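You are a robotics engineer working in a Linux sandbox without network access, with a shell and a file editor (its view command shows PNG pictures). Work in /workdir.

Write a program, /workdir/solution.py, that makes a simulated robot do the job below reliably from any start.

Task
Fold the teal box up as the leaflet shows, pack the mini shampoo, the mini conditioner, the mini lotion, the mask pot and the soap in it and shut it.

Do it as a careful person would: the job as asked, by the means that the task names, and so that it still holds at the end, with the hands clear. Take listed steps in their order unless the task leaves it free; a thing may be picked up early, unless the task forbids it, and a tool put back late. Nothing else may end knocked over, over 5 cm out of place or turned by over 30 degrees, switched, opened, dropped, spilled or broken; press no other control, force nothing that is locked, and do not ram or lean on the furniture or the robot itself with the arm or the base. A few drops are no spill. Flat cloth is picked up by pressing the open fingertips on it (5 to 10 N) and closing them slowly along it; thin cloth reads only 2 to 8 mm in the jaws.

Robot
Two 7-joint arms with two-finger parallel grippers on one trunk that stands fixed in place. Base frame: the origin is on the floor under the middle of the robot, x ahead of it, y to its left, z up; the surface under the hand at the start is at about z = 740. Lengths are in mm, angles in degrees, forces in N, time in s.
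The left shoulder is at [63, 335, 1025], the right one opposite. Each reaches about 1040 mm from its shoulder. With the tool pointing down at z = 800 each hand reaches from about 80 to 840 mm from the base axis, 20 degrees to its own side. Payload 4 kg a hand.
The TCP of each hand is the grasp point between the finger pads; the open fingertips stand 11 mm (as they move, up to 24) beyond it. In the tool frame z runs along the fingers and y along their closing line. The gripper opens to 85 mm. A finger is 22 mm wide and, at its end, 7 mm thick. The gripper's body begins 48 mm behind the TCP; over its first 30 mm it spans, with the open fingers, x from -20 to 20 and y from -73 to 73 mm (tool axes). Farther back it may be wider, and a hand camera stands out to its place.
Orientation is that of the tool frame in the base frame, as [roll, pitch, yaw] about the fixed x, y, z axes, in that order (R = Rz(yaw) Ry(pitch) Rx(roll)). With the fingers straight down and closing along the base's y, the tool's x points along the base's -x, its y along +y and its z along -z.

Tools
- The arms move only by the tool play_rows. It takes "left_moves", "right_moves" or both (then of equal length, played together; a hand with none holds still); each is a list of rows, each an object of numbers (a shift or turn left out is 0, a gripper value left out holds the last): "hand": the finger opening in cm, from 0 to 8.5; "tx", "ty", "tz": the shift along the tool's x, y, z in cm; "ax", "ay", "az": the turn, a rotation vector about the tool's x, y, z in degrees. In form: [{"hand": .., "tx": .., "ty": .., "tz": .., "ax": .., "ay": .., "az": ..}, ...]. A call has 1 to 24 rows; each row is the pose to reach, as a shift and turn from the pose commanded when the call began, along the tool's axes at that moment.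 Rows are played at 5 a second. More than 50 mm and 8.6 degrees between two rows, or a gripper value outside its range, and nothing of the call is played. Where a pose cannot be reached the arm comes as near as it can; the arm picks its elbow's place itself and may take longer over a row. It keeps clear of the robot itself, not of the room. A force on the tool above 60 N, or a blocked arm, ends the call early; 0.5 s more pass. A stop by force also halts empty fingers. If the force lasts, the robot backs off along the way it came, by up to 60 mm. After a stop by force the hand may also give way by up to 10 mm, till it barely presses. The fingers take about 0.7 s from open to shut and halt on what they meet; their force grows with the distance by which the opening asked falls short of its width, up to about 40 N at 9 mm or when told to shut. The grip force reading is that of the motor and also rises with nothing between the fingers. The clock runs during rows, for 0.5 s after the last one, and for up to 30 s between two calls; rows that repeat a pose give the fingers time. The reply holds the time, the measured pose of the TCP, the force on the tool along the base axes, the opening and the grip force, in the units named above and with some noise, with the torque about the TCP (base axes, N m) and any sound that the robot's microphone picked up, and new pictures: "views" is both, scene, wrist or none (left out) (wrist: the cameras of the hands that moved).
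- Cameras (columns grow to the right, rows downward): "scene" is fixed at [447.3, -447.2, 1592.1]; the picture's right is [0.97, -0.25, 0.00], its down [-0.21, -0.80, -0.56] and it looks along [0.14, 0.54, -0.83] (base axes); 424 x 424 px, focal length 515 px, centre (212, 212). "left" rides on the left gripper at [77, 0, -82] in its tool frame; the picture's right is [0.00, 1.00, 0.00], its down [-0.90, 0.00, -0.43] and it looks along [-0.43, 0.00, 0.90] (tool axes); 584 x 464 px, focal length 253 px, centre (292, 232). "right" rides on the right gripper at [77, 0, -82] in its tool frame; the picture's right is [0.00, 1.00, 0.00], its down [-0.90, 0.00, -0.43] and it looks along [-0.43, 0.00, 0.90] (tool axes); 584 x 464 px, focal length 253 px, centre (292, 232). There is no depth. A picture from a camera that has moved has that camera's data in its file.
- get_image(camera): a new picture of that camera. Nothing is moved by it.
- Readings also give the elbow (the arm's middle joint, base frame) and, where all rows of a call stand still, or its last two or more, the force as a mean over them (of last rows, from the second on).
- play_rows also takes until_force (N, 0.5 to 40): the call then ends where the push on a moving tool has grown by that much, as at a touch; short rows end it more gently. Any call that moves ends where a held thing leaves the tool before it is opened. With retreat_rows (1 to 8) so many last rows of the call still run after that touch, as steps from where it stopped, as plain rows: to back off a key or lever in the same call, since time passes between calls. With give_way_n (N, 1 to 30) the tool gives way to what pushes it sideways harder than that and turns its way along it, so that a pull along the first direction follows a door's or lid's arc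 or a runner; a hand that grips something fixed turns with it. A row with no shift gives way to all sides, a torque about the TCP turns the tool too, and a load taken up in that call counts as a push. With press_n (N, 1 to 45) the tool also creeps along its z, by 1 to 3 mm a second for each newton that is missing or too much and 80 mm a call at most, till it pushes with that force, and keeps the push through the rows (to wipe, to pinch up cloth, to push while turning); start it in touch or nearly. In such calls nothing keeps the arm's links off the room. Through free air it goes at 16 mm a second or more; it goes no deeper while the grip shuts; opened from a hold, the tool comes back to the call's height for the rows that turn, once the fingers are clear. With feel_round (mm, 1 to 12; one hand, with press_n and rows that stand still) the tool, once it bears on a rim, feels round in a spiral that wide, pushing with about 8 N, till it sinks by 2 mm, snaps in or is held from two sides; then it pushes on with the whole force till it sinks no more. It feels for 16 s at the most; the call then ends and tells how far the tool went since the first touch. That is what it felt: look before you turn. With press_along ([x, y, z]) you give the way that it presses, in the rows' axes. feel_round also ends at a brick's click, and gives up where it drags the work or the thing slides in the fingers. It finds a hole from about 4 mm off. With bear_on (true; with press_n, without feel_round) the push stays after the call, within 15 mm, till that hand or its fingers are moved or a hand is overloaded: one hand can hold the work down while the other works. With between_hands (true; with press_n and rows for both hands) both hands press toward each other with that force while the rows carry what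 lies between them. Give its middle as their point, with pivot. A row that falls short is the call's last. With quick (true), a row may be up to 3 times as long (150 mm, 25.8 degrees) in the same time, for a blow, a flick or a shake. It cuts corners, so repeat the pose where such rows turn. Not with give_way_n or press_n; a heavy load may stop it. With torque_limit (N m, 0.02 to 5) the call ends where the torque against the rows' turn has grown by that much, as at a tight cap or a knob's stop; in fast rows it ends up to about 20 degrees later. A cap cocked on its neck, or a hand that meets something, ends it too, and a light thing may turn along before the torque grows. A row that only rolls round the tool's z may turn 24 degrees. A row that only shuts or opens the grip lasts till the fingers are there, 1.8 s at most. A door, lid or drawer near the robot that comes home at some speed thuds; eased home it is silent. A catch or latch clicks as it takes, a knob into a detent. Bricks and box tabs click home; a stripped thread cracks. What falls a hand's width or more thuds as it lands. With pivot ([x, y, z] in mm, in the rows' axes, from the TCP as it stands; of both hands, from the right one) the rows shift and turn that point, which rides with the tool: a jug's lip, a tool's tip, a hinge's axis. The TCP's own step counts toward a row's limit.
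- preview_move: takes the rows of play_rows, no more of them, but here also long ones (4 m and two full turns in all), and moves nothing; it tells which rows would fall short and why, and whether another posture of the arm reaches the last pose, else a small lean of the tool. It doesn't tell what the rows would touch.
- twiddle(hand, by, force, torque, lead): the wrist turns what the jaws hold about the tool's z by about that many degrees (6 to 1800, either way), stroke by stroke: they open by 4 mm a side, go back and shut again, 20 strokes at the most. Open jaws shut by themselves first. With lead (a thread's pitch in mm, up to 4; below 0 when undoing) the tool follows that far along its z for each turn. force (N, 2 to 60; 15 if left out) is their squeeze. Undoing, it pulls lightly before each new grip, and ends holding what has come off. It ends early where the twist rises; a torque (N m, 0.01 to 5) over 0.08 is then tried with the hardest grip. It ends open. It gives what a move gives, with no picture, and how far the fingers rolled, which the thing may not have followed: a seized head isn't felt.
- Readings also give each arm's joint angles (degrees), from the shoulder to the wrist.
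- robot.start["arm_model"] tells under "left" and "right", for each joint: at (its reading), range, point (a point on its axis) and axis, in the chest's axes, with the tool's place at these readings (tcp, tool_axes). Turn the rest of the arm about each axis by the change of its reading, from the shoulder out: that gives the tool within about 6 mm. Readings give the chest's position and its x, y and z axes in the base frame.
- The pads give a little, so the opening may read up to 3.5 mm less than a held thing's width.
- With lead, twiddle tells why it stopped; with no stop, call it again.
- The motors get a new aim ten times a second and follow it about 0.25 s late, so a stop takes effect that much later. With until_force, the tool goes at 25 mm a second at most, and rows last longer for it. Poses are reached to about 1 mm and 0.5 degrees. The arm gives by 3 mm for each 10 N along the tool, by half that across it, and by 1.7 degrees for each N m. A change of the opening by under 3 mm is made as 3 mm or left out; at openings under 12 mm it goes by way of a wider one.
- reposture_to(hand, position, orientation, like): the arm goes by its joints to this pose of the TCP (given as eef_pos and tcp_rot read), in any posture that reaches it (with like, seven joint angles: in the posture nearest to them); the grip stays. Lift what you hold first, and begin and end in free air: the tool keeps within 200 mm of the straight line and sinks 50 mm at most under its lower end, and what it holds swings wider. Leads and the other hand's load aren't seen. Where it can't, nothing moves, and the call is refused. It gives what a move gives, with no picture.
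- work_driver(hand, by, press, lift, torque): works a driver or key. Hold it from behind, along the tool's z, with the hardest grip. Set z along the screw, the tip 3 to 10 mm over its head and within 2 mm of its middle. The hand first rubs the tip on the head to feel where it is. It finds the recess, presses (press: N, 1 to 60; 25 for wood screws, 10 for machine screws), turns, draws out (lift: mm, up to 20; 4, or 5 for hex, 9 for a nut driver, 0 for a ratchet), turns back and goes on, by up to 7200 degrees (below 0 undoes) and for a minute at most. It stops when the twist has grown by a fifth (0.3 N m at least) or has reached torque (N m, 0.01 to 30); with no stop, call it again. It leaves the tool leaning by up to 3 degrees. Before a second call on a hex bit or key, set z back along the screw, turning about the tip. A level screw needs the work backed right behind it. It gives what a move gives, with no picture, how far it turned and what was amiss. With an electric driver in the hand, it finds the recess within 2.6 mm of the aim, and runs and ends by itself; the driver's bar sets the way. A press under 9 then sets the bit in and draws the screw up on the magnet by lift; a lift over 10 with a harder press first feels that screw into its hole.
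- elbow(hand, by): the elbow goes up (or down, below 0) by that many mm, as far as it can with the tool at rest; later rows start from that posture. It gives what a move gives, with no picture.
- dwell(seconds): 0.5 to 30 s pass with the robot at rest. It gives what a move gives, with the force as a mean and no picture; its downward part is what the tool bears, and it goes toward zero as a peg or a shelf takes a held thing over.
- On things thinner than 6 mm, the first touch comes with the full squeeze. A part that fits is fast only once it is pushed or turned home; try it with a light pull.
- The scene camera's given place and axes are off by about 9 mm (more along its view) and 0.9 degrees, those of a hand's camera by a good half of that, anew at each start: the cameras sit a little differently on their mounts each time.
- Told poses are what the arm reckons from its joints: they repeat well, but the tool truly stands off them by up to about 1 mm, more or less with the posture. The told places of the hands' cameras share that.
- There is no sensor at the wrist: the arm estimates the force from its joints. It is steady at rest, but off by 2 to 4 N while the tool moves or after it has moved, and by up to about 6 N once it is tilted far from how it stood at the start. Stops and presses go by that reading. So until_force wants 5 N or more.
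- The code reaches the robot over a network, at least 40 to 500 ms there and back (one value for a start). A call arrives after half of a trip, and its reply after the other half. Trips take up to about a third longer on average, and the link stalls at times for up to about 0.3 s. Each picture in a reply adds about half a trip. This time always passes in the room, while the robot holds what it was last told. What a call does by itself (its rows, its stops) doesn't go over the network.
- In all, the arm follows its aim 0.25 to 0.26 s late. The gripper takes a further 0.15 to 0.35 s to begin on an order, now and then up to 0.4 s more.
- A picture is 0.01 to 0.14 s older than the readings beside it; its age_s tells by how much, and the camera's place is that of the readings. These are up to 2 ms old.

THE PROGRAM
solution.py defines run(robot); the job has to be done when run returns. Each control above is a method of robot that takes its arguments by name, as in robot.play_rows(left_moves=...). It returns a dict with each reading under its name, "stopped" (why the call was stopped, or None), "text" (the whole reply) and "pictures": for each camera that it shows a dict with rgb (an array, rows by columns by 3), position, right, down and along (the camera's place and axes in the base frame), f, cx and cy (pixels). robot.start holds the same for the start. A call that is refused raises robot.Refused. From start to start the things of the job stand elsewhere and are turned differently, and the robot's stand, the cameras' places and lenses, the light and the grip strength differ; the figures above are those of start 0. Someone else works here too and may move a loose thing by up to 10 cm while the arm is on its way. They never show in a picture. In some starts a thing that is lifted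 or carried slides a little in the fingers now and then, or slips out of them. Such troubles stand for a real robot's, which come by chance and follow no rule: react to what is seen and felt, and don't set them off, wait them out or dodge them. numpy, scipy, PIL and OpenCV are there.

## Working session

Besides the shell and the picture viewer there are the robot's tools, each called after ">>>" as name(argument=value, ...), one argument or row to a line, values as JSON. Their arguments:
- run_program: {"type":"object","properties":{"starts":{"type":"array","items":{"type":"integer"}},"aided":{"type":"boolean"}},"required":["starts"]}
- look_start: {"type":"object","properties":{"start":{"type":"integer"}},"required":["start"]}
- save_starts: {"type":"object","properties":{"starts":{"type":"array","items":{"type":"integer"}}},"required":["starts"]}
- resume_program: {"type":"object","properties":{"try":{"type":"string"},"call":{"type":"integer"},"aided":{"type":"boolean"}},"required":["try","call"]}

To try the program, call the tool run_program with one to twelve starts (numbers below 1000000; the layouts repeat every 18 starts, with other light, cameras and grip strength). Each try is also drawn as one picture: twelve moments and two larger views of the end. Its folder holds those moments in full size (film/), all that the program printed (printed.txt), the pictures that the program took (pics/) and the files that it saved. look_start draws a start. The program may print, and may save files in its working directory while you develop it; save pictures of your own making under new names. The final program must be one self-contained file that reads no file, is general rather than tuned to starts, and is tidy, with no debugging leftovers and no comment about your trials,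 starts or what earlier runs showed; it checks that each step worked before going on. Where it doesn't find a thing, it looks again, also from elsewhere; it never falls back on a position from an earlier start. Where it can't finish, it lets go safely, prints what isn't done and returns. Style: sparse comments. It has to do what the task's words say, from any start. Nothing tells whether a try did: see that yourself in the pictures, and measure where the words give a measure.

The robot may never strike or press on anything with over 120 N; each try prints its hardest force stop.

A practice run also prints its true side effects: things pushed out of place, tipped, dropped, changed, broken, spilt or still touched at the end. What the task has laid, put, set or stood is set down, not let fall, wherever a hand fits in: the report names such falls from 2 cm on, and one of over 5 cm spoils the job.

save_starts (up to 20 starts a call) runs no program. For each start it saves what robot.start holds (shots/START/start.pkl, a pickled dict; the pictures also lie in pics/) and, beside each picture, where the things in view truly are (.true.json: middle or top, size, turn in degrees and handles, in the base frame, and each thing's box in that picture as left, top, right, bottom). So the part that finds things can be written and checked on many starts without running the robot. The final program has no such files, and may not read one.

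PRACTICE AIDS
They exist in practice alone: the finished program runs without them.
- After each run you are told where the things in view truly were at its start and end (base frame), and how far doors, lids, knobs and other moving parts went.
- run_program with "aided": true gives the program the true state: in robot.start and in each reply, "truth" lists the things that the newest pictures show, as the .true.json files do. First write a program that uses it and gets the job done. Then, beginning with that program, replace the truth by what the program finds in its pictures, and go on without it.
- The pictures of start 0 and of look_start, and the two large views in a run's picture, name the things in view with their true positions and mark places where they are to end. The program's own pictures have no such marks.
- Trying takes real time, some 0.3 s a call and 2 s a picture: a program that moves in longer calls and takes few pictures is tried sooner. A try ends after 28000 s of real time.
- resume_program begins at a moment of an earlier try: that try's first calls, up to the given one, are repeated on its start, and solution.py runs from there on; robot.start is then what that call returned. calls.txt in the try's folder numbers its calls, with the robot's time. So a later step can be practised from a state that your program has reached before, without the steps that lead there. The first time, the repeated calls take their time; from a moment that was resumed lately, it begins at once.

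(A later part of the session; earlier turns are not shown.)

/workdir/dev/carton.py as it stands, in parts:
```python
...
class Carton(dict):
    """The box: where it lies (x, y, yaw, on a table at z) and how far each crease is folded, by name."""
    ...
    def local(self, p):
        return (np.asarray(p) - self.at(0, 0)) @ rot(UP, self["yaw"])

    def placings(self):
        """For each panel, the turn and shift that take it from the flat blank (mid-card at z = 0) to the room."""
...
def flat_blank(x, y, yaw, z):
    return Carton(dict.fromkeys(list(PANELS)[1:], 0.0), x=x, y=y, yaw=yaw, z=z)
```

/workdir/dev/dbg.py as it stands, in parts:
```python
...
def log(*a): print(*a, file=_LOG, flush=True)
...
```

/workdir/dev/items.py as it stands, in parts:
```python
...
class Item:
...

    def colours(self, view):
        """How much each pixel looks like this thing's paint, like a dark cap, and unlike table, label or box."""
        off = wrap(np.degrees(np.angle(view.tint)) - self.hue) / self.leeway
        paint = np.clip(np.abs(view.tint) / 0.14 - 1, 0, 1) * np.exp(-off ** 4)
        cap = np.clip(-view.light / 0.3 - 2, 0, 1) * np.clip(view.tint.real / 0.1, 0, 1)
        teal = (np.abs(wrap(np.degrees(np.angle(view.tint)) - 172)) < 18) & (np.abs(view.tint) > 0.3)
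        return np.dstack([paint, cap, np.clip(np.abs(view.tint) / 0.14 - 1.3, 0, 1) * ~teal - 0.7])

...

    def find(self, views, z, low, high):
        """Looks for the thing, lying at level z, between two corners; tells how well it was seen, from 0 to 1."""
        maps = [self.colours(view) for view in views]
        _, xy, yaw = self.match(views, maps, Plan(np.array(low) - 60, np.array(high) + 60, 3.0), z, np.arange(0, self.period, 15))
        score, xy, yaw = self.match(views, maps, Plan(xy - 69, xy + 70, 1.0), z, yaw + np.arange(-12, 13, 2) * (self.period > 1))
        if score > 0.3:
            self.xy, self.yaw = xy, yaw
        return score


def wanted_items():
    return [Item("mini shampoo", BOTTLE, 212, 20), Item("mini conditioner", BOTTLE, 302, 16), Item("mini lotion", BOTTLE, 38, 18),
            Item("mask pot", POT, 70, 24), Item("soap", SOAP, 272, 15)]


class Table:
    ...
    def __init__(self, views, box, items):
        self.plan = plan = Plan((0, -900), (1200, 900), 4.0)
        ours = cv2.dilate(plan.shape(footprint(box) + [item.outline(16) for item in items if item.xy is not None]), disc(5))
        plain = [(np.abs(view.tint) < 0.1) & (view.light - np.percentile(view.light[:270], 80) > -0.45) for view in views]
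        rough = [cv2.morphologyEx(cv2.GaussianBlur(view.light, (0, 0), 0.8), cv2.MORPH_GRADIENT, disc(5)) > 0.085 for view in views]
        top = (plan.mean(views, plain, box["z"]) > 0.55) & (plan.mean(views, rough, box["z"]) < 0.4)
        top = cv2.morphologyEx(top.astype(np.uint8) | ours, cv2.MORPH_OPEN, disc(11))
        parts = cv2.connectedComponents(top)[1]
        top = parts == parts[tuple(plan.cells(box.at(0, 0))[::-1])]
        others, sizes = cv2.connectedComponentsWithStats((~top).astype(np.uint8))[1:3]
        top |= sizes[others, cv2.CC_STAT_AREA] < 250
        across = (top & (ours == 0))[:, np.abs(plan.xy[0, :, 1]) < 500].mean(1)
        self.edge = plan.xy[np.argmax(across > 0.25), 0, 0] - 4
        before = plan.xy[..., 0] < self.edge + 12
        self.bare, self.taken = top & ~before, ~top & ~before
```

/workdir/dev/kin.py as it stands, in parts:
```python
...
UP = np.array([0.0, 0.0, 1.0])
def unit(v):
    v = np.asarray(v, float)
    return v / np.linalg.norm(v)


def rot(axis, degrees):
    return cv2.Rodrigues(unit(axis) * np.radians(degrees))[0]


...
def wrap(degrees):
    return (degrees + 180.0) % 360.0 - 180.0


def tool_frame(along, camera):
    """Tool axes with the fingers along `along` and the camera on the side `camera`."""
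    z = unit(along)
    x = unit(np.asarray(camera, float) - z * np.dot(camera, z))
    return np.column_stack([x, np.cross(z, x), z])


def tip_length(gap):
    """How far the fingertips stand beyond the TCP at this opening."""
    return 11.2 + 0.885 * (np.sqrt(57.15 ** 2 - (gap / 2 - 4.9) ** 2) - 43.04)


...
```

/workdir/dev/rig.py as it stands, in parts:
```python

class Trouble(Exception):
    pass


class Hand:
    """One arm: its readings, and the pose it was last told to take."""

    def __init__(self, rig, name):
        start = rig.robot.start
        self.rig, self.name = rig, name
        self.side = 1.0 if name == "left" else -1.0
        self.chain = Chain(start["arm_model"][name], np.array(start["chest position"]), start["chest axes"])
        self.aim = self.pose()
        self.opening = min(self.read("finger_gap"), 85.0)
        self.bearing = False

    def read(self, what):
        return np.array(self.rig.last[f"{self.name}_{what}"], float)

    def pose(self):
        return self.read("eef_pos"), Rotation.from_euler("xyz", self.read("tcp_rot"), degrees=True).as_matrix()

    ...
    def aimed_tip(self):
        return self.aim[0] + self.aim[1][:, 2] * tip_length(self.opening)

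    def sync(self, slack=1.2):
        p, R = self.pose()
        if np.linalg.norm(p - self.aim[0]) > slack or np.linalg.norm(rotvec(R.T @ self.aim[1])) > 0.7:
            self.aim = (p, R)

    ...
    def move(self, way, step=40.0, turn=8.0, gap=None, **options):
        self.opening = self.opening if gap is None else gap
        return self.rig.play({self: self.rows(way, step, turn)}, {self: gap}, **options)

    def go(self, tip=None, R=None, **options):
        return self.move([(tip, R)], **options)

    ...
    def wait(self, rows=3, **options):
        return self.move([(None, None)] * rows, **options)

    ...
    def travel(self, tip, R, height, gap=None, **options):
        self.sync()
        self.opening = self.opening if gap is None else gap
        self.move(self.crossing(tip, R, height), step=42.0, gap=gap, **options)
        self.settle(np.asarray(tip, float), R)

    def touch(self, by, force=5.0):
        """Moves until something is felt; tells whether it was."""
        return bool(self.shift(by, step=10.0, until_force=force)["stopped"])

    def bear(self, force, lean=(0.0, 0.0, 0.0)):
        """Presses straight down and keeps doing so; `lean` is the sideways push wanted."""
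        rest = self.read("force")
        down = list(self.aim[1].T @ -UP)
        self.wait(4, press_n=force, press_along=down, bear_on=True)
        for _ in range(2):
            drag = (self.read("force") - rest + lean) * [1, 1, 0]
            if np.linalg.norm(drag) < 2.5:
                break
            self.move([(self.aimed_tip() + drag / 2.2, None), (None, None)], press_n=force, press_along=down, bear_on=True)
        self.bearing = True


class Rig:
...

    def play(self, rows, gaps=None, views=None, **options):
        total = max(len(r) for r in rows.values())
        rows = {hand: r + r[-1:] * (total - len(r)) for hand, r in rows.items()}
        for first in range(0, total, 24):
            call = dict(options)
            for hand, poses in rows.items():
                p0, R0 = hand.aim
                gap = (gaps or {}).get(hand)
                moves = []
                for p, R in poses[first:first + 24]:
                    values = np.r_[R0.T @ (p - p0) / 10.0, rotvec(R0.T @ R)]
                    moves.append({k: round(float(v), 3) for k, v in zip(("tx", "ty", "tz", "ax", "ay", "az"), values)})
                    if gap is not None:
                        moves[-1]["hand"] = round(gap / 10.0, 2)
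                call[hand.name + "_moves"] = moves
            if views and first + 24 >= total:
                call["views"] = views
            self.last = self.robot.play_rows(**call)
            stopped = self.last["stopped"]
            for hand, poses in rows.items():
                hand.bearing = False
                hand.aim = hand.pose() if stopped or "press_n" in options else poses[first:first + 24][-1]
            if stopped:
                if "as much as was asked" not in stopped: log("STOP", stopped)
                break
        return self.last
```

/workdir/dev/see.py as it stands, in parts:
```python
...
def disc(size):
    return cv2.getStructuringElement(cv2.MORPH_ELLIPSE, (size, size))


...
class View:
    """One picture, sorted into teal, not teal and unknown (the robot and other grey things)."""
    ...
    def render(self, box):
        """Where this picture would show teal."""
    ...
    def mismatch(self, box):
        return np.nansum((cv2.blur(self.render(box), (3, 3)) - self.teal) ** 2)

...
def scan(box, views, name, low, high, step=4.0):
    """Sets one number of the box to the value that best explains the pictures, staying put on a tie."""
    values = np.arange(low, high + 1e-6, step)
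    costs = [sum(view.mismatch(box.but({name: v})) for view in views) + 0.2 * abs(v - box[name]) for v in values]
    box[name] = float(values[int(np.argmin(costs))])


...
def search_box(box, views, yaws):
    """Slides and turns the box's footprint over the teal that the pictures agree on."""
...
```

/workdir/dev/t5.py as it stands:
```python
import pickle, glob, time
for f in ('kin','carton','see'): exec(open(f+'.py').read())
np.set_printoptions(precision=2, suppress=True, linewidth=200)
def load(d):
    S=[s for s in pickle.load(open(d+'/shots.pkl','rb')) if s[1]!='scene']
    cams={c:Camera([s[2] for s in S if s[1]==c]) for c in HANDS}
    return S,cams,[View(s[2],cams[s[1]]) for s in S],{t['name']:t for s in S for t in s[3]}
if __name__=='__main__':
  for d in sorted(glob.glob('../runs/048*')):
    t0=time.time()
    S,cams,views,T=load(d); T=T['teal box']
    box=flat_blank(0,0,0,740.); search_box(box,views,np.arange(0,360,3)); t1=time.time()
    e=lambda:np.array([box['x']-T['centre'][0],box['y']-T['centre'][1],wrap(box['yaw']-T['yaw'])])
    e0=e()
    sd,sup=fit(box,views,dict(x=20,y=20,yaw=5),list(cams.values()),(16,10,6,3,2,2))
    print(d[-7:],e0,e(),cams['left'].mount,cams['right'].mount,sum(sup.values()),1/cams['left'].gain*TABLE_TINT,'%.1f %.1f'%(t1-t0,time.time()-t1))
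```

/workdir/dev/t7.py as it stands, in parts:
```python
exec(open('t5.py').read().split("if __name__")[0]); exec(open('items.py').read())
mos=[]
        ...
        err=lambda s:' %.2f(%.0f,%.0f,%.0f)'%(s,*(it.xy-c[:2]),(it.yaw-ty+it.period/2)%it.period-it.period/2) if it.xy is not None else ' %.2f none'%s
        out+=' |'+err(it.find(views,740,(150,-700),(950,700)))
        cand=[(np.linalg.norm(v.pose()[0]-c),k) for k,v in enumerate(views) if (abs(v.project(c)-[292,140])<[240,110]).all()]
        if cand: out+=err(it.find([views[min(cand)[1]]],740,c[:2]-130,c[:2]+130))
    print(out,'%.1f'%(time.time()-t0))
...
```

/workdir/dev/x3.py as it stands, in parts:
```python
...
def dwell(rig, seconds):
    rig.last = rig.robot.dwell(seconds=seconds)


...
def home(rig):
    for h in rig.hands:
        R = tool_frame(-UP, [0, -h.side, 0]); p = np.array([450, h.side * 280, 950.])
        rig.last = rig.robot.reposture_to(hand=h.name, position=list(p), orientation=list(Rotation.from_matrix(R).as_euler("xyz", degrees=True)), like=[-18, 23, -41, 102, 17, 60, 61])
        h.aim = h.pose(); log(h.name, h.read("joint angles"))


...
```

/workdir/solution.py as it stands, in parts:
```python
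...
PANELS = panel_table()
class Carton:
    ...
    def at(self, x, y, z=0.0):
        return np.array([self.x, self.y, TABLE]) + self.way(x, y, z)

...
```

```bash
cd /workdir/dev; python3 - <<'E'
s=open('items.py').read()
s=s.replace("def colours(self, view):","def colours(self, view, box):")
s=s.replace("        teal = (np.abs(wrap(np.degrees(np.angle(view.tint)) - 172)) < 18) & (np.abs(view.tint) > 0.3)\n","        card = (view.teal > 0.9) & (cv2.dilate(view.render(box), disc(15)) > 0)\n")
s=s.replace("* ~teal - 0.7","* ~card - 0.7")
s=s.replace("def find(self, views, z, low, high):","def find(self, views, box, z, low, high):").replace("self.colours(view) for","self.colours(view, box) for")
s=s.replace("across > 0.25), 0, 0] - 4","across > 0.25), 0, 0] - 9")
open('items.py','w').write(s)
s=open('t7.py').read().replace("it.find(views,740","it.find(views,box,740").replace("[1]]],740","[1]]],box,740"); open('t7.py','w').write(s)
s=open('rig.py').read()
s=s.replace("""                if "as much as was asked" not in stopped: log("STOP", stopped)
""","")
s=s.replace("        self.bearing = False\n","        self.camera = None\n",1).replace("                hand.bearing = False\n","").replace("        self.bearing = True\n","")
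s=s.replace("    def play(self, rows, gaps=None, views=None, **options):","""    def dwell(self, seconds):
        self.last = self.robot.dwell(seconds=seconds)

    def picture(self, hand):
        return self.robot.get_image(camera=hand.name)["pictures"][hand.name]

    def views(self, *hands):
        return [View(self.picture(hand), hand.camera) for hand in hands or self.hands]

    def play(self, rows, gaps=None, **options):""")
s=s.replace("""            if views and first + 24 >= total:
                call["views"] = views
""","")
s=s.replace("    def touch(self, by, force=5.0):","""    def reposture(self, tip, R, like):
        position = np.asarray(tip, float) - R[:, 2] * tip_length(self.opening)
        orientation = Rotation.from_matrix(R).as_euler("xyz", degrees=True)
        self.rig.last = self.rig.robot.reposture_to(hand=self.name, position=position.tolist(), orientation=orientation.tolist(), like=like)
        self.aim = self.pose()

    def touch(self, by, force=5.0):""")
s=s.replace("""        down = list(self.aim[1].T @ -UP)
        self.wait(4, press_n=force, press_along=down, bear_on=True)
        for _ in range(2):
            drag = (self.read("force") - rest + lean) * [1, 1, 0]
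""","""        down = self.along(-UP)
        self.wait(4, press_n=force, press_along=down, bear_on=True)
        for _ in range(3):
            drag = (self.read("force") - self.unloaded + lean) * [1, 1, 0]
""").replace("""        rest = self.read("force")
""","")
s=s.replace("        self.camera = None\n","        self.camera = None\n        self.unloaded = np.zeros(3)\n")
s=s.replace("    def sync(self","""    def along(self, way):
        return (self.aim[1].T @ way).tolist()

    def sync(self""")
open('rig.py','w').write(s)
E
python3 t7.py | cut -c1-120
cat > fold.py <<'E'


TABLE_HEIGHT = 740.0
AHEAD = np.array([1.0, 0.0, 0.0])
FINGERTIP = np.array([(sx * 11.0, sy * y, z) for sx in (1, -1) for sy in (1, -1) for y, z in ((6.0, 0.0), (12.4, -7.0))])
SIDE_NAME = {1: "right", -1: "left"}


def upright(camera):
    return tool_frame(-UP, camera)


def leaning(way, degrees, camera):
    """Tool axes with the hand's top leaning toward `way`."""
    return tool_frame(-UP - way * np.tan(np.radians(degrees)), camera)


def against(point, normal, R):
    """Where the tip of the shut fingers is when they touch a face at `point`."""
    corners = FINGERTIP @ R.T
    depth = corners @ normal
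    weight = np.exp(-(depth - depth.min()) / 2.0)
    corner = weight @ corners / weight.sum()
    return point - corner - normal * (depth.min() - corner @ normal)


def free_edge(name, along=0.0):
    """A point of the edge that lies opposite a panel's crease, the way out to it, and the panel's length."""
    _, crease, out, outline = PANELS[name]
    length = 48.0 if name == "inner wall" else max((np.array(outline) - crease) @ out)
    out = np.array([*out, 0.0])
    return np.array([*crease, 0.0]) + out * length + np.abs(out[[1, 0, 2]]) * along, out, length


def flap_tip(box, name, R, along=0.0, overlap=18.0):
    """The fingertip's place for pushing a panel over by its edge."""
    turn, shift = box.placings()[name]
    edge, out, _ = free_edge(name, along)
    edge, out, normal = turn @ edge + shift, turn @ out, -turn[:, 2]
    if normal[2] < 0:
        tip = edge + unit(normal * [1, 1, 0]) * (12.4 + 1.5 * out[2]) - UP * overlap
    else:
        tip = against(edge - out * (overlap - 7.0) - normal * 0.5, normal, R)
    tip[2] = max(tip[2], box["z"] + 4.0)
    return tip


def ear_tip(box, name, R):
    """The fingertip's place for pushing an ear round, low down and near its end."""
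    turn, shift = box.placings()[name]
    _, crease, out, _ = PANELS[name]
    normal = -unit(turn[:, 2] * [1, 1, 0])
    tip = turn @ [crease[0], crease[1] + out[1] * 48, 0] + shift + normal * (1.5 - (FINGERTIP @ R.T @ normal).min())
    tip[2] = box["z"] + 10.0
    return tip


def sweep(start, end, step):
    return np.linspace(start, end, int(abs(end - start) // step) + 2)


class Bench:
    """The box on the table and the two hands: `fore` works at the box's front, `aft` at its lid."""

    def __init__(self, robot):
        self.rig = Rig(robot)
        self.items = wanted_items()
        self.box = flat_blank(0.0, 0.0, 0.0, TABLE_HEIGHT)
        self.table = self.fore = self.aft = None

    @property
    def front(self):
        return self.box.way(0, -1)

    @property
    def back(self):
        return self.box.way(0, 1)

    @property
    def near(self):
        """The sign of the box's x on the side toward the robot."""
        return 1 if self.box.way(1, 0)[0] < 0 else -1

    @property
    def far(self):
        return self.box.way(-self.near, 0)

    def own(self, hand):
        return self.front if hand is self.fore else self.back

    def level(self, height):
        return self.box["z"] + height

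    def refit(self, views, ranges):
        """Fits the box to the pictures, searching the named creases over their ranges; tells whether it matches."""
        box = self.box
        place = dict(x=5.0, y=5.0, yaw=2.0)
        fit(box, views, place, reaches=(12, 6, 3))
        for name, (low, high) in ranges.items():
            scan(box, views, name, low, high)
        folded = {name: 4.0 if name in ranges else 1.5 for name in list(PANELS)[1:] if name in ranges or abs(box[name]) > 3}
        self.support = fit(box, views, {**place, **folded}, reaches=(7, 4, 2))[1]
        found, expected = sum(self.support.values())
        return found >= 15 and found >= 0.55 * expected

    def look(self, ranges=None, hands=()):
        """Looks from where the hands are, and searches all round if the box is not as expected."""
        views, before = self.rig.views(*hands), Carton(self.box)
        if self.refit(views, ranges or {}):
            return
        self.box.update(before)
        search_box(self.box, views, before["yaw"] + np.arange(-45, 46, 3))
        for name, span, step in (("x", 24, 4), ("y", 24, 4), ("yaw", 8, 2)) * 2:
            scan(self.box, views, name, self.box[name] - span, self.box[name] + span, step)
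        if not self.refit(views, ranges or {}):
            self.box.update(before)
            raise Lost("the box does not look as expected")

    def withdraw(self, hand, height=130):
        """Takes a hand up and over to its own end of the box."""
        hand.sync()
        y = -190 if hand is self.fore else 210
        hand.travel(self.box.at(0, y, height), upright(self.own(hand)), self.level(height), gap=0)

    def hold(self, hand, x, y, force=42):
        """Presses the box down with one hand, which leans away to leave room for the other."""
        R = leaning(self.own(hand), 32, self.own(hand))
        hand.travel(self.box.at(x, y, 22), R, self.level(100), gap=0)
        hand.unloaded = hand.read("force")
        hand.go(self.box.at(x, y, 7), step=8)
        hand.bear(force)
        if not 4 < self.box.local(hand.tip())[2] < 12:
            raise Trouble("the holding hand did not come down on the card")

    def let_go(self, hand):
        hand.shift(35 * UP, step=12)
        hand.sync()


class Folder(Bench):
    """Folds the blank, crease by crease. Card springs back to about 0.58 of the angle it was bent to."""

    def prise(self, hand, name, along, force):
        """Lifts a flat panel's edge off the table by the friction of a fingertip pressed against it."""
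        edge, out, length = free_edge(name, along)
        edge, out = self.box.at(*edge), self.box.way(*out)
        hand.go(edge + out * 16 + 12 * UP)
        hand.move([(edge + out * 14 - 2.5 * UP, None), (edge + out * 6 - 2.5 * UP, None)], step=6)
        push = dict(press_n=force, press_along=hand.along(-out))
        hand.wait(4, **push)
        start = hand.aimed_tip()
        hand.move([(start + length * (out * (np.cos(t) - 1) + UP * np.sin(t)), None) for t in np.radians(sweep(3, 50, 3.5))], **push)
        hand.shift(out * 42, step=10)
        hand.sync()

    def bend(self, hand, name, upto, along=0.0, overlap=18.0):
        """Pushes a lifted panel over to `upto` degrees, lets the crease set, and eases it back."""
        R, rest = hand.aim[1], self.box[name]
        tip = lambda angle: flap_tip(self.box.but({name: angle}), name, R, along, overlap)
        out = self.box.way(*PANELS[name][2])
        start = tip(rest) + out * 10
        hand.move([(np.r_[start[:2], hand.aimed_tip()[2]], None), (None, None), (start, None)], step=30)
        hand.move([(tip(angle), None) for angle in sweep(rest, upto, 8)], step=10)
        self.rig.dwell(3)
        hand.move([(tip(angle), None) for angle in sweep(upto, 0.45 * upto, 10)[1:]] + [(tip(0.45 * upto) + out * 8, None)], step=12)
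        self.box[name] = 0.57 * upto

    def inspect(self, hand, spot, ranges=None):
        """Lifts the working hand to a place over the box and looks."""
        hand.sync()
        hand.travel(self.box.at(*spot), hand.aim[1], self.level(spot[2]), gap=0)
        self.look(ranges)

    def fold_flap(self, hand, holder, name, spot, upto, least, along=(0, 0), ears=()):
        """Prises a panel up and bends it until it stays at `least` degrees or more."""
        box, out = self.box, self.box.way(*PANELS[name][2])
        self.inspect(hand, spot)
        for attempt in range(4):
            holder.bear(44, out * 7)
            self.prise(hand, name, along[0], 25 + 2 * attempt)
            box[name] = 22.0
            self.inspect(hand, spot, {name: (0, 60)})
            if box[name] > 12:
                break
        else:
            raise Trouble(f"the {name} did not come off the table")
        holder.bear(40)
        for attempt in range(3):
            self.bend(hand, name, upto + 4 * attempt, along[1])
            box.update(dict.fromkeys(ears, -35.0))
            self.inspect(hand, spot, {name: (8, 120), **dict.fromkeys(ears, (-64, 12))})
            if box[name] >= least:
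                return
        raise Trouble(f"the {name} does not stay up")

    def fold_ear(self, hand, name, spot):
        box = self.box
        self.inspect(hand, spot, {name: (-64, 12)})
        for attempt in range(3):
            tip = lambda angle: ear_tip(box.but({name: angle}), name, hand.aim[1])
            first, upto = max(box[name] - 22, -64), 158 + 3 * attempt
            hand.move([(tip(first) + 80 * UP, None), (None, None), (tip(first), None)], step=25)
            hand.move([(tip(angle), None) for angle in sweep(first, upto, 10)], step=12)
            self.rig.dwell(3)
            hand.move([(tip(angle), None) for angle in sweep(upto, 66, 12)[1:]] + [(None, None)])
            box[name] = 90.0
            self.inspect(hand, spot, {name: (-48, 120)})
            if box[name] >= 82:
                return
        raise Trouble(f"the {name} does not stay in")

    def sides(self):
        hand, holder = self.fore, self.aft
        self.withdraw(hand)
        self.hold(holder, 0, 0)
        for s in (self.near, -self.near):
            side = SIDE_NAME[s]
            hand.move([(self.box.at(s * 150, -130, 120), None)])
            self.fold_flap(hand, holder, f"{side} side", (s * 150, 0, 120), 158, 87, (0, -20), (f"{side} front ear", f"{side} back ear"))
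            hand.move([(self.box.at(s * 150, -130, 120), None)])
        self.withdraw(hand)
        self.let_go(holder)
        self.withdraw(holder)

    def ears(self):
        for end, sign, hand, holder in (("back", 1, self.aft, self.fore), ("front", -1, self.fore, self.aft)):
            self.hold(holder, 0, -sign * 22)
            for s in (self.near, -self.near):
                self.fold_ear(hand, f"{SIDE_NAME[s]} {end} ear", (s * 110, sign * 60, 130))
                hand.move([(self.box.at(s * 110, sign * 130, 130), None)])
            if hand is self.aft:
                self.withdraw(hand)
                self.let_go(holder)
                self.withdraw(holder)

    def curl(self, hand, edge, reach, force, path):
        """Presses on the front end of the card and lifts it along an arc, easing the push as it rises."""
        out = self.front
        hand.move([(edge + out * 22 + 90 * UP, None), (edge + out * 22 + 12 * UP, None)], step=35)
        hand.move([(edge + out * 20 - 2.5 * UP, None), (edge + out * 11 - 2.5 * UP, None)], step=6)
        hand.wait(6, press_n=force, press_along=hand.along(-out))
        start = hand.aimed_tip()
        way = [(start - out * (reach * (1 - np.cos(np.radians(angle))) + (push - force) / 1.8) + UP * (reach * np.sin(np.radians(angle)) + rise), None)
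               for angle, push, rise in path]
        hand.move(way, step=3.0)
        hand.shift(out * 50, step=10)
        hand.sync()

    def crease_inner_wall(self):
        hand, box, spot = self.fore, self.box, (self.near * 40, -150, 120)
        hand.travel(box.at(*spot), upright(self.far), self.level(120), gap=0)
        self.look()
        self.aft.bear(44, self.front * 7)
        path = ((8, 28, 2), (16, 28, 3), (24, 28, 2), (32, 26, 0), (40, 22, -4), (50, 18, -6), (60, 14, -7), (70, 11, -8), (80, 8, -8), (90, 6, -8))
        for _ in range(4):
            self.curl(hand, box.at(0, -182.5), 48.2, 28, path)
            box["inner wall"] = 50.0
            self.inspect(hand, spot, {"inner wall": (0, 90)})
            if box["inner wall"] > 12:
                break
        else:
            raise Trouble("the inner wall did not come off the table")
        for attempt in range(3):
            self.bend(hand, "inner wall", 144 + 5 * attempt, overlap=16)
            self.inspect(hand, spot, {"inner wall": (8, 120)})
            if box["inner wall"] > 62:
                return
        raise Trouble("the inner wall does not stay bent")

    def front_wall(self):
        self.crease_inner_wall()
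        hand, box, spot = self.fore, self.box, (0, -110, 150)
        hand.travel(box.at(*spot), upright(self.front), self.level(150))
        path = ((8, 24, 2), (16, 24, 2), (24, 22, 2), (32, 18, 1), (40, 15, -3), (50, 12, -7), (60, 10, -12), (70, 9, -16))
        for _ in range(4):
            self.curl(hand, box.at(0, -137 - 48 * max(np.cos(np.radians(box["inner wall"])), 0) * 0.5), 58, 24, path)
            box["front wall"] = 38.0
            self.inspect(hand, spot, {"front wall": (0, 70), "inner wall": (40, 110)})
            if box["front wall"] > 22:
                break
        else:
            raise Trouble("the front wall did not come off the table")
        hand.move([(box.at(0, -155, 120), None), (box.at(0, -155, 32), None)], step=35)
        hand.go(box.at(0, -90, 32), step=8)
        self.rig.dwell(3)
        hand.go(box.at(0, -150, 32), step=12)
        box["front wall"] = 50.0
        self.inspect(hand, spot, {"front wall": (20, 70), "inner wall": (40, 110)})

    def roll(self):
        """One hand closes round the front and inner walls and rolls them together; the other presses the tabs home."""
        fore, aft, box = self.fore, self.aft, self.box
        x = -self.near * 60

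        def cage(wall, height, tilt, gap):
            turn, shift = box.but({"front wall": wall}).placings()["front wall"]
            across = self.front * np.cos(np.radians(tilt)) - UP * np.sin(np.radians(tilt))
            return turn @ [x, -76.5 - height, -1.5] + shift - across * gap / 2, leaning(self.front, tilt, self.far)

        for _ in range(3):
            aft.bear(36)
            fore.travel(box.at(x, -150, 90), cage(45, 62, 45, 44)[1], self.level(120), gap=44)
            fore.move([(box.at(x, -128, 76), None), (box.at(x, -115, 67), None)], step=10)
            for stage in ((45, 62, 45, 44), (53, 52, 45, 44), (60, 44, 45, 44), (75, 42, 42, 44), (87, 39, 30, 44), (88, 38, 20, 44),
                          (88, 37, 11, 41), (88, 30, 0, 36), (88, 19, 0, 30), (88, 10, 0, 25), (88, 8, 0, 18)):
                fore.move([cage(*stage)], step=8, turn=4, gap=stage[3])
            fore.move([(box.at(x, -73, 9), None)] * 4, gap=0)
            self.let_go(aft)
            fore.go(box.at(x, -73, 5))
            self.seat(aft, -x * 1.2)
            fore.move([(box.at(x, -73, 12), None)] * 3, gap=40)
            fore.go(box.at(x, -73, 100), step=20)
            box.update({"front wall": 90.0, "wall top": 90.0, "inner wall": 90.0})
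            aft.travel(box.at(0, 120, 130), aft.aim[1], self.level(90))
            if self.locked():
                return
            self.hold(aft, 0, 22)
        raise Trouble("the tabs of the inner wall do not lock")

    def seat(self, hand, x):
        """Presses the top of the front wall down."""
        box = self.box
        R = leaning(self.own(hand), 25, self.own(hand))
        spot = box.at(x, -70, 0)
        hand.travel(spot + 85 * UP + self.own(hand) * 50, R, self.level(85), gap=0)
        hand.move([(spot + 72 * UP, None), (spot + 60 * UP, None)], step=12)
        hand.wait(12, press_n=45, press_along=hand.along(-UP))
        hand.shift(UP * 40, step=15)
        hand.sync()

    def locked(self):
        hand, box = self.fore, self.box
        hand.travel(box.at(0, -70, 150), upright(self.front), self.level(130), gap=0)
        views = self.rig.views()
        sprung = box.but({"front wall": 51.0, "wall top": 29.0, "inner wall": 78.0})
        if sum(view.mismatch(sprung) - view.mismatch(box) for view in views) > 0:
            self.refit(views, {})
            return True
        box.update(sprung)
        self.refit(views, {"front wall": (30, 80), "inner wall": (40, 110)})
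        return False

    def lid_flaps(self):
        hand, holder = self.aft, self.fore
        hand.travel(self.box.at(0, 330, 120), upright(self.back), self.level(120), gap=0)
        self.look()
        self.hold(holder, 0, 175)
        for s in (self.near, -self.near):
            hand.move([(self.box.at(s * 140, 320, 120), None)])
            self.fold_flap(hand, holder, f"{SIDE_NAME[s]} lid wing", (s * 140, 205, 120), 158, 87, (0, 15))
            hand.move([(self.box.at(s * 140, 320, 120), None)])
        spot = (self.near * 40, 300, 120)
        hand.travel(self.box.at(*spot), upright(self.far), self.level(120))
        self.fold_flap(hand, holder, "lid flap", spot, 112, 54)
        hand.go(self.box.at(0, 330, 130))
        self.let_go(holder)

    def back_wall(self):
        """Swings the lid and the back wall up by a wing, then pushes the wall against the ears."""
        hand, box = self.aft, self.box
        self.hold(self.fore, -self.near * 25, 22)
        for _ in range(3):
            self.inspect(hand, (self.near * 90, 220, 150))
            turn, shift = box.placings()[f"{SIDE_NAME[self.near]} lid wing"]
            grip, R = turn @ [self.near * 128, 176, 0] + shift, leaning(self.back, 48, self.front)
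            hand.travel(grip - R[:, 2] * 60, R, self.level(130), gap=30)
            hand.go(grip, step=15)
            hand.move([(grip, None)] * 3, gap=0)
            hinge, axis = box.at(0, 76.5, 1.5), box.way(1, 0)
            swung = lambda angle: (hinge + rot(axis, angle) @ (grip - hinge), rot(axis, angle) @ R)
            hand.move([swung(angle) for angle in sweep(4, 72, 4.5)])
            self.rig.dwell(2)
            hand.move([swung(angle) for angle in sweep(68, 32, 5)])
            hand.wait(3, gap=30)
            hand.shift(-hand.aim[1][:, 2] * 60 + 20 * UP)
            box["back wall"] = 25.0
            hand.travel(box.at(0, 200, 210), upright(self.back), self.level(210), gap=0)
            self.look({"back wall": (0, 50)})
            if box["back wall"] > 12:
                break
        else:
            raise Trouble("the back wall did not come up")
        self.push_lid(((box["back wall"], 0, 118, 55), (35, 3, 110, 55), (48, 5, 80, 55), (62, 5, 50, 55), (76, 3, 22, 50), (89, 0, 8, 50)))
        self.rig.dwell(3)
        hand.move([self.behind_lid(*stage) for stage in ((76, 3, 22, 50), (62, 3, 50, 55), (48, 3, 80, 55), (35, 3, 110, 55), (24, 0, 118, 55))], step=15)
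        hand.shift(self.back * 70)
        box["back wall"] = 38.0
        hand.travel(box.at(0, 200, 230), upright(self.back), self.level(230))
        self.let_go(self.fore)
        self.withdraw(self.fore)
        self.look({"back wall": (10, 60), "lid": (-10, 20)})

    def behind_lid(self, wall, lid, height, tilt):
        R = leaning(self.back, tilt, self.back)
        turn, shift = self.box.but({"back wall": wall, "lid": lid}).placings()["lid"]
        return against(turn @ [0, 127.5 + height, -1.5] + shift, -turn[:, 2], R), R

    def push_lid(self, stages):
        """Gets a finger under the lid from behind and pushes: stages of wall angle, lid angle, place on the lid, lean."""
        hand = self.aft
        wall, lid, height, tilt = stages[0]
        tip, R = self.behind_lid(wall - 5, lid, height, tilt)
        tip[2] = max(tip[2], self.level(34))
        hand.travel(tip + self.back * 75, R, self.level(210), gap=0)
        hand.move([(tip, R)] + [self.behind_lid(*stage) for stage in stages], step=12)
E
sed -i 's/^class Trouble(Exception):\n    pass//' rig.py; python3 - <<'E'
s=open('/workdir/dev/rig.py').read()
s=s.replace("""class Trouble(Exception):
    pass
""","""class Trouble(Exception):
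    pass


class Lost(Trouble):
    pass
""")
open('/workdir/dev/rig.py','w').write(s)
E
```

```text
_start0 | 0.76(0,-3,3) | 0.74(449,136,-124) 0.88(0,0,-2) | 0.93(2,0,0) 0.98(3,0,0) | 0.61(-1,-1,0) 0.81(-1,0,0) | 1.00(0
start11 | 0.90(0,1,0) 1.14(-1,1,-2) | 0.77(3,4,1) 0.94(2,3,1) | 0.92(-2,1,0) 0.96(-2,1,0) | 0.69(0,1,0) 0.90(-1,2,0) | 0
start12 | 0.93(0,1,2) 0.96(-1,0,2) | 0.95(3,1,-2) 1.13(4,1,0) | 1.02(1,-1,-1) 1.06(0,-1,-1) | 0.79(1,2,0) 1.30(2,2,0) | 
start14 | 0.91(1,-1,1) 1.11(1,0,-1) | 0.95(5,-3,1) 1.06(4,-3,1) | 1.01(4,-4,0) 1.07(6,-6,0) | 0.69(3,1,0) 1.18(5,1,0) | 
start16 | 0.54(-1,1,5) | 0.72(537,140,80) 0.84(1,0,1) | 1.05(2,1,1) 1.14(2,1,0) | 0.44(1,0,0) 1.04(2,0,0) | 0.99(2,1,1) 
start17 | 0.95(0,1,0) 1.03(0,1,0) | 0.87(-1,4,0) 0.53(16,-12,-51) | 0.89(1,-2,-1) 0.87(1,-3,-1) | 0.78(-1,0,0) 1.32(0,-1
_start3 | 0.92(1,2,-2) 1.11(0,2,-2) | 1.04(-1,0,-1) 1.11(0,1,-1) | 1.08(2,-2,0) 1.12(2,-2,4) | 0.53(-1,0,0) 1.08(-2,0,0)
```

```bash
cd /workdir; ls -la . dev; cat dev/mk.sh dev/show.sh; cat dev/kin.py
```

```text
.:
total 48
drwxr-xr-x  8 agent agent  4096 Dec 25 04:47 .
drwxr-xr-x 22 root  root   4096 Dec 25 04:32 ..
drwxr-xr-x  2 agent agent  4096 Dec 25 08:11 __pycache__
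drwxr-xr-x  3 agent agent  4096 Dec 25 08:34 dev
drwxr-xr-x  2 agent agent  4096 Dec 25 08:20 pics
drwxr-xr-x 68 agent agent  4096 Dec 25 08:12 runs
drwxr-xr-x 20 agent agent  4096 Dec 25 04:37 shots
-rw-r--r--  1 agent agent 15716 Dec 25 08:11 solution.py
drwxr-xr-x  3 agent agent  4096 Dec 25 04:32 start0

dev:
total 200
drwxr-xr-x 3 agent agent  4096 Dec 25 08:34 .
drwxr-xr-x 8 agent agent  4096 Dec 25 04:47 ..
-rw-r--r-- 1 agent agent  4101 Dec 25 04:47 base0.py
-rw-r--r-- 1 agent agent  4717 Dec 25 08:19 carton.py
-rw-r--r-- 1 agent agent  1963 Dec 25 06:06 dbg.py
-rw-r--r-- 1 agent agent   386 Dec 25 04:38 e1.py
-rw-r--r-- 1 agent agent  1736 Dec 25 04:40 e2.py
-rw-r--r-- 1 agent agent  1714 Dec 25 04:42 e3.py
-rw-r--r-- 1 agent agent  1867 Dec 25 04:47 e4.py
-rw-r--r-- 1 agent agent  1968 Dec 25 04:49 e5.py
-rw-r--r-- 1 agent agent 19078 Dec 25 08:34 fold.py
-rw-r--r-- 1 agent agent  4980 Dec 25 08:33 items.py
-rw-r--r-- 1 agent agent  2606 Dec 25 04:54 kin.py
-rw-r--r-- 1 agent agent  2246 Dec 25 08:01 layouts.py
-rwxr-xr-x 1 agent agent    93 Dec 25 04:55 mk.sh
drwxr-xr-x 2 agent agent  4096 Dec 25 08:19 old
-rw-r--r-- 1 agent agent  1634 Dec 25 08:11 r.py
-rw-r--r-- 1 agent agent   710 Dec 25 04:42 rect.py
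-rw-r--r-- 1 agent agent  7364 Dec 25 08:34 rig.py
-rw-r--r-- 1 agent agent 10886 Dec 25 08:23 see.py
-rwxr-xr-x 1 agent agent   168 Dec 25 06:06 show.sh
-rw-r--r-- 1 agent agent   971 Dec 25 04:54 t1.py
-rw-r--r-- 1 agent agent  3870 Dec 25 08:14 t2.py
-rw-r--r-- 1 agent agent   798 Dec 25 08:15 t3.py
-rw-r--r-- 1 agent agent  3142 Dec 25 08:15 t4.py
-rw-r--r-- 1 agent agent   959 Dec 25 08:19 t5.py
-rw-r--r-- 1 agent agent  1151 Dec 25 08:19 t6.py
-rw-r--r-- 1 agent agent  1323 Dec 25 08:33 t7.py
-rw-r--r-- 1 agent agent  5206 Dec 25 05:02 x1.py
-rw-r--r-- 1 agent agent   907 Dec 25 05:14 x2.py
-rw-r--r-- 1 agent agent  5746 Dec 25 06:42 x3.py
-rw-r--r-- 1 agent agent  3479 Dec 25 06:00 x4.py
-rw-r--r-- 1 agent agent  2417 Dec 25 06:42 x5.py
-rw-r--r-- 1 agent agent  1687 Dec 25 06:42 x6.py
-rw-r--r-- 1 agent agent  3485 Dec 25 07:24 x7.py
-rw-r--r-- 1 agent agent  5247 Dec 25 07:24 x8.py
-rw-r--r-- 1 agent agent  2965 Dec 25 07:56 x9.py
#!/bin/bash
cd /workdir/dev; cat "$@" > ../solution.py; python3 -m py_compile ../solution.py
#!/bin/bash
cd /workdir/runs; d=$(ls | tail -1); echo $d; cut -c1-300 $d/log.txt | grep -v "^right_\|^chest\|^left_\|^\['" | sed "${1:-s/xxxx//}"; tail -2 $d/calls.txt
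import numpy as np
import cv2
from scipy.spatial.transform import Rotation

HANDS = ("left", "right")
UP = np.array([0.0, 0.0, 1.0])


def unit(v):
    v = np.asarray(v, float)
    return v / np.linalg.norm(v)


def rot(axis, degrees):
    return cv2.Rodrigues(unit(axis) * np.radians(degrees))[0]


def rotvec(R):
    return np.degrees(Rotation.from_matrix(R).as_rotvec())


def from_rotvec(w):
    return cv2.Rodrigues(np.radians(np.asarray(w, float)))[0]


def wrap(degrees):
    return (degrees + 180.0) % 360.0 - 180.0


def tool_frame(along, camera):
    """Tool axes with the fingers along `along` and the camera on the side `camera`."""
    z = unit(along)
    x = unit(np.asarray(camera, float) - z * np.dot(camera, z))
    return np.column_stack([x, np.cross(z, x), z])


def tip_length(gap):
    """How far the fingertips stand beyond the TCP at this opening."""
    return 11.2 + 0.885 * (np.sqrt(57.15 ** 2 - (gap / 2 - 4.9) ** 2) - 43.04)


class Chain:
    """Kinematics of one arm."""

    def __init__(self, model, chest, axes):
        axes = np.array(axes, float).T
        self.at = np.array(model["at"], float)
        self.range = np.array(model["range"], float)
        self.point = np.array(model["point"]) @ axes.T + chest
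        self.axis = np.array([unit(axes @ a) for a in model["axis"]])
        self.tcp = axes @ model["tcp"] + chest
        self.tool = Rotation.from_matrix(axes @ np.array(model["tool_axes"]).T).as_matrix()

    def forward(self, q):
        R, t = np.eye(3), np.zeros(3)
        points, axes = np.zeros((7, 3)), np.zeros((7, 3))
        for i in range(7):
            points[i], axes[i] = R @ self.point[i] + t, R @ self.axis[i]
            turn = from_rotvec(axes[i] * (q[i] - self.at[i]))
            R, t = turn @ R, turn @ (t - points[i]) + points[i]
        return R @ self.tcp + t, R @ self.tool, points, axes

    def solve(self, p, R, q, rounds=40):
        """The joint angles nearest to q for a pose, limits aside, and the error left (mm)."""
        q = np.array(q, float)
        for _ in range(rounds):
            p1, R1, points, axes = self.forward(q)
            e = np.r_[(p - p1) / 300.0, np.radians(rotvec(R @ R1.T))]
            size = np.linalg.norm(e)
            if size < 1e-3:
                break
            J = np.vstack([np.cross(axes, p1 - points).T / 300.0, axes.T])
            step = J.T @ np.linalg.solve(J @ J.T + 2e-3 * np.eye(6), e * min(1.0, 0.3 / size))
            q += np.degrees(step)
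        return q, 300.0 * size

    def margin(self, q):
        return np.minimum(q - self.range[:, 0], self.range[:, 1] - q)
```

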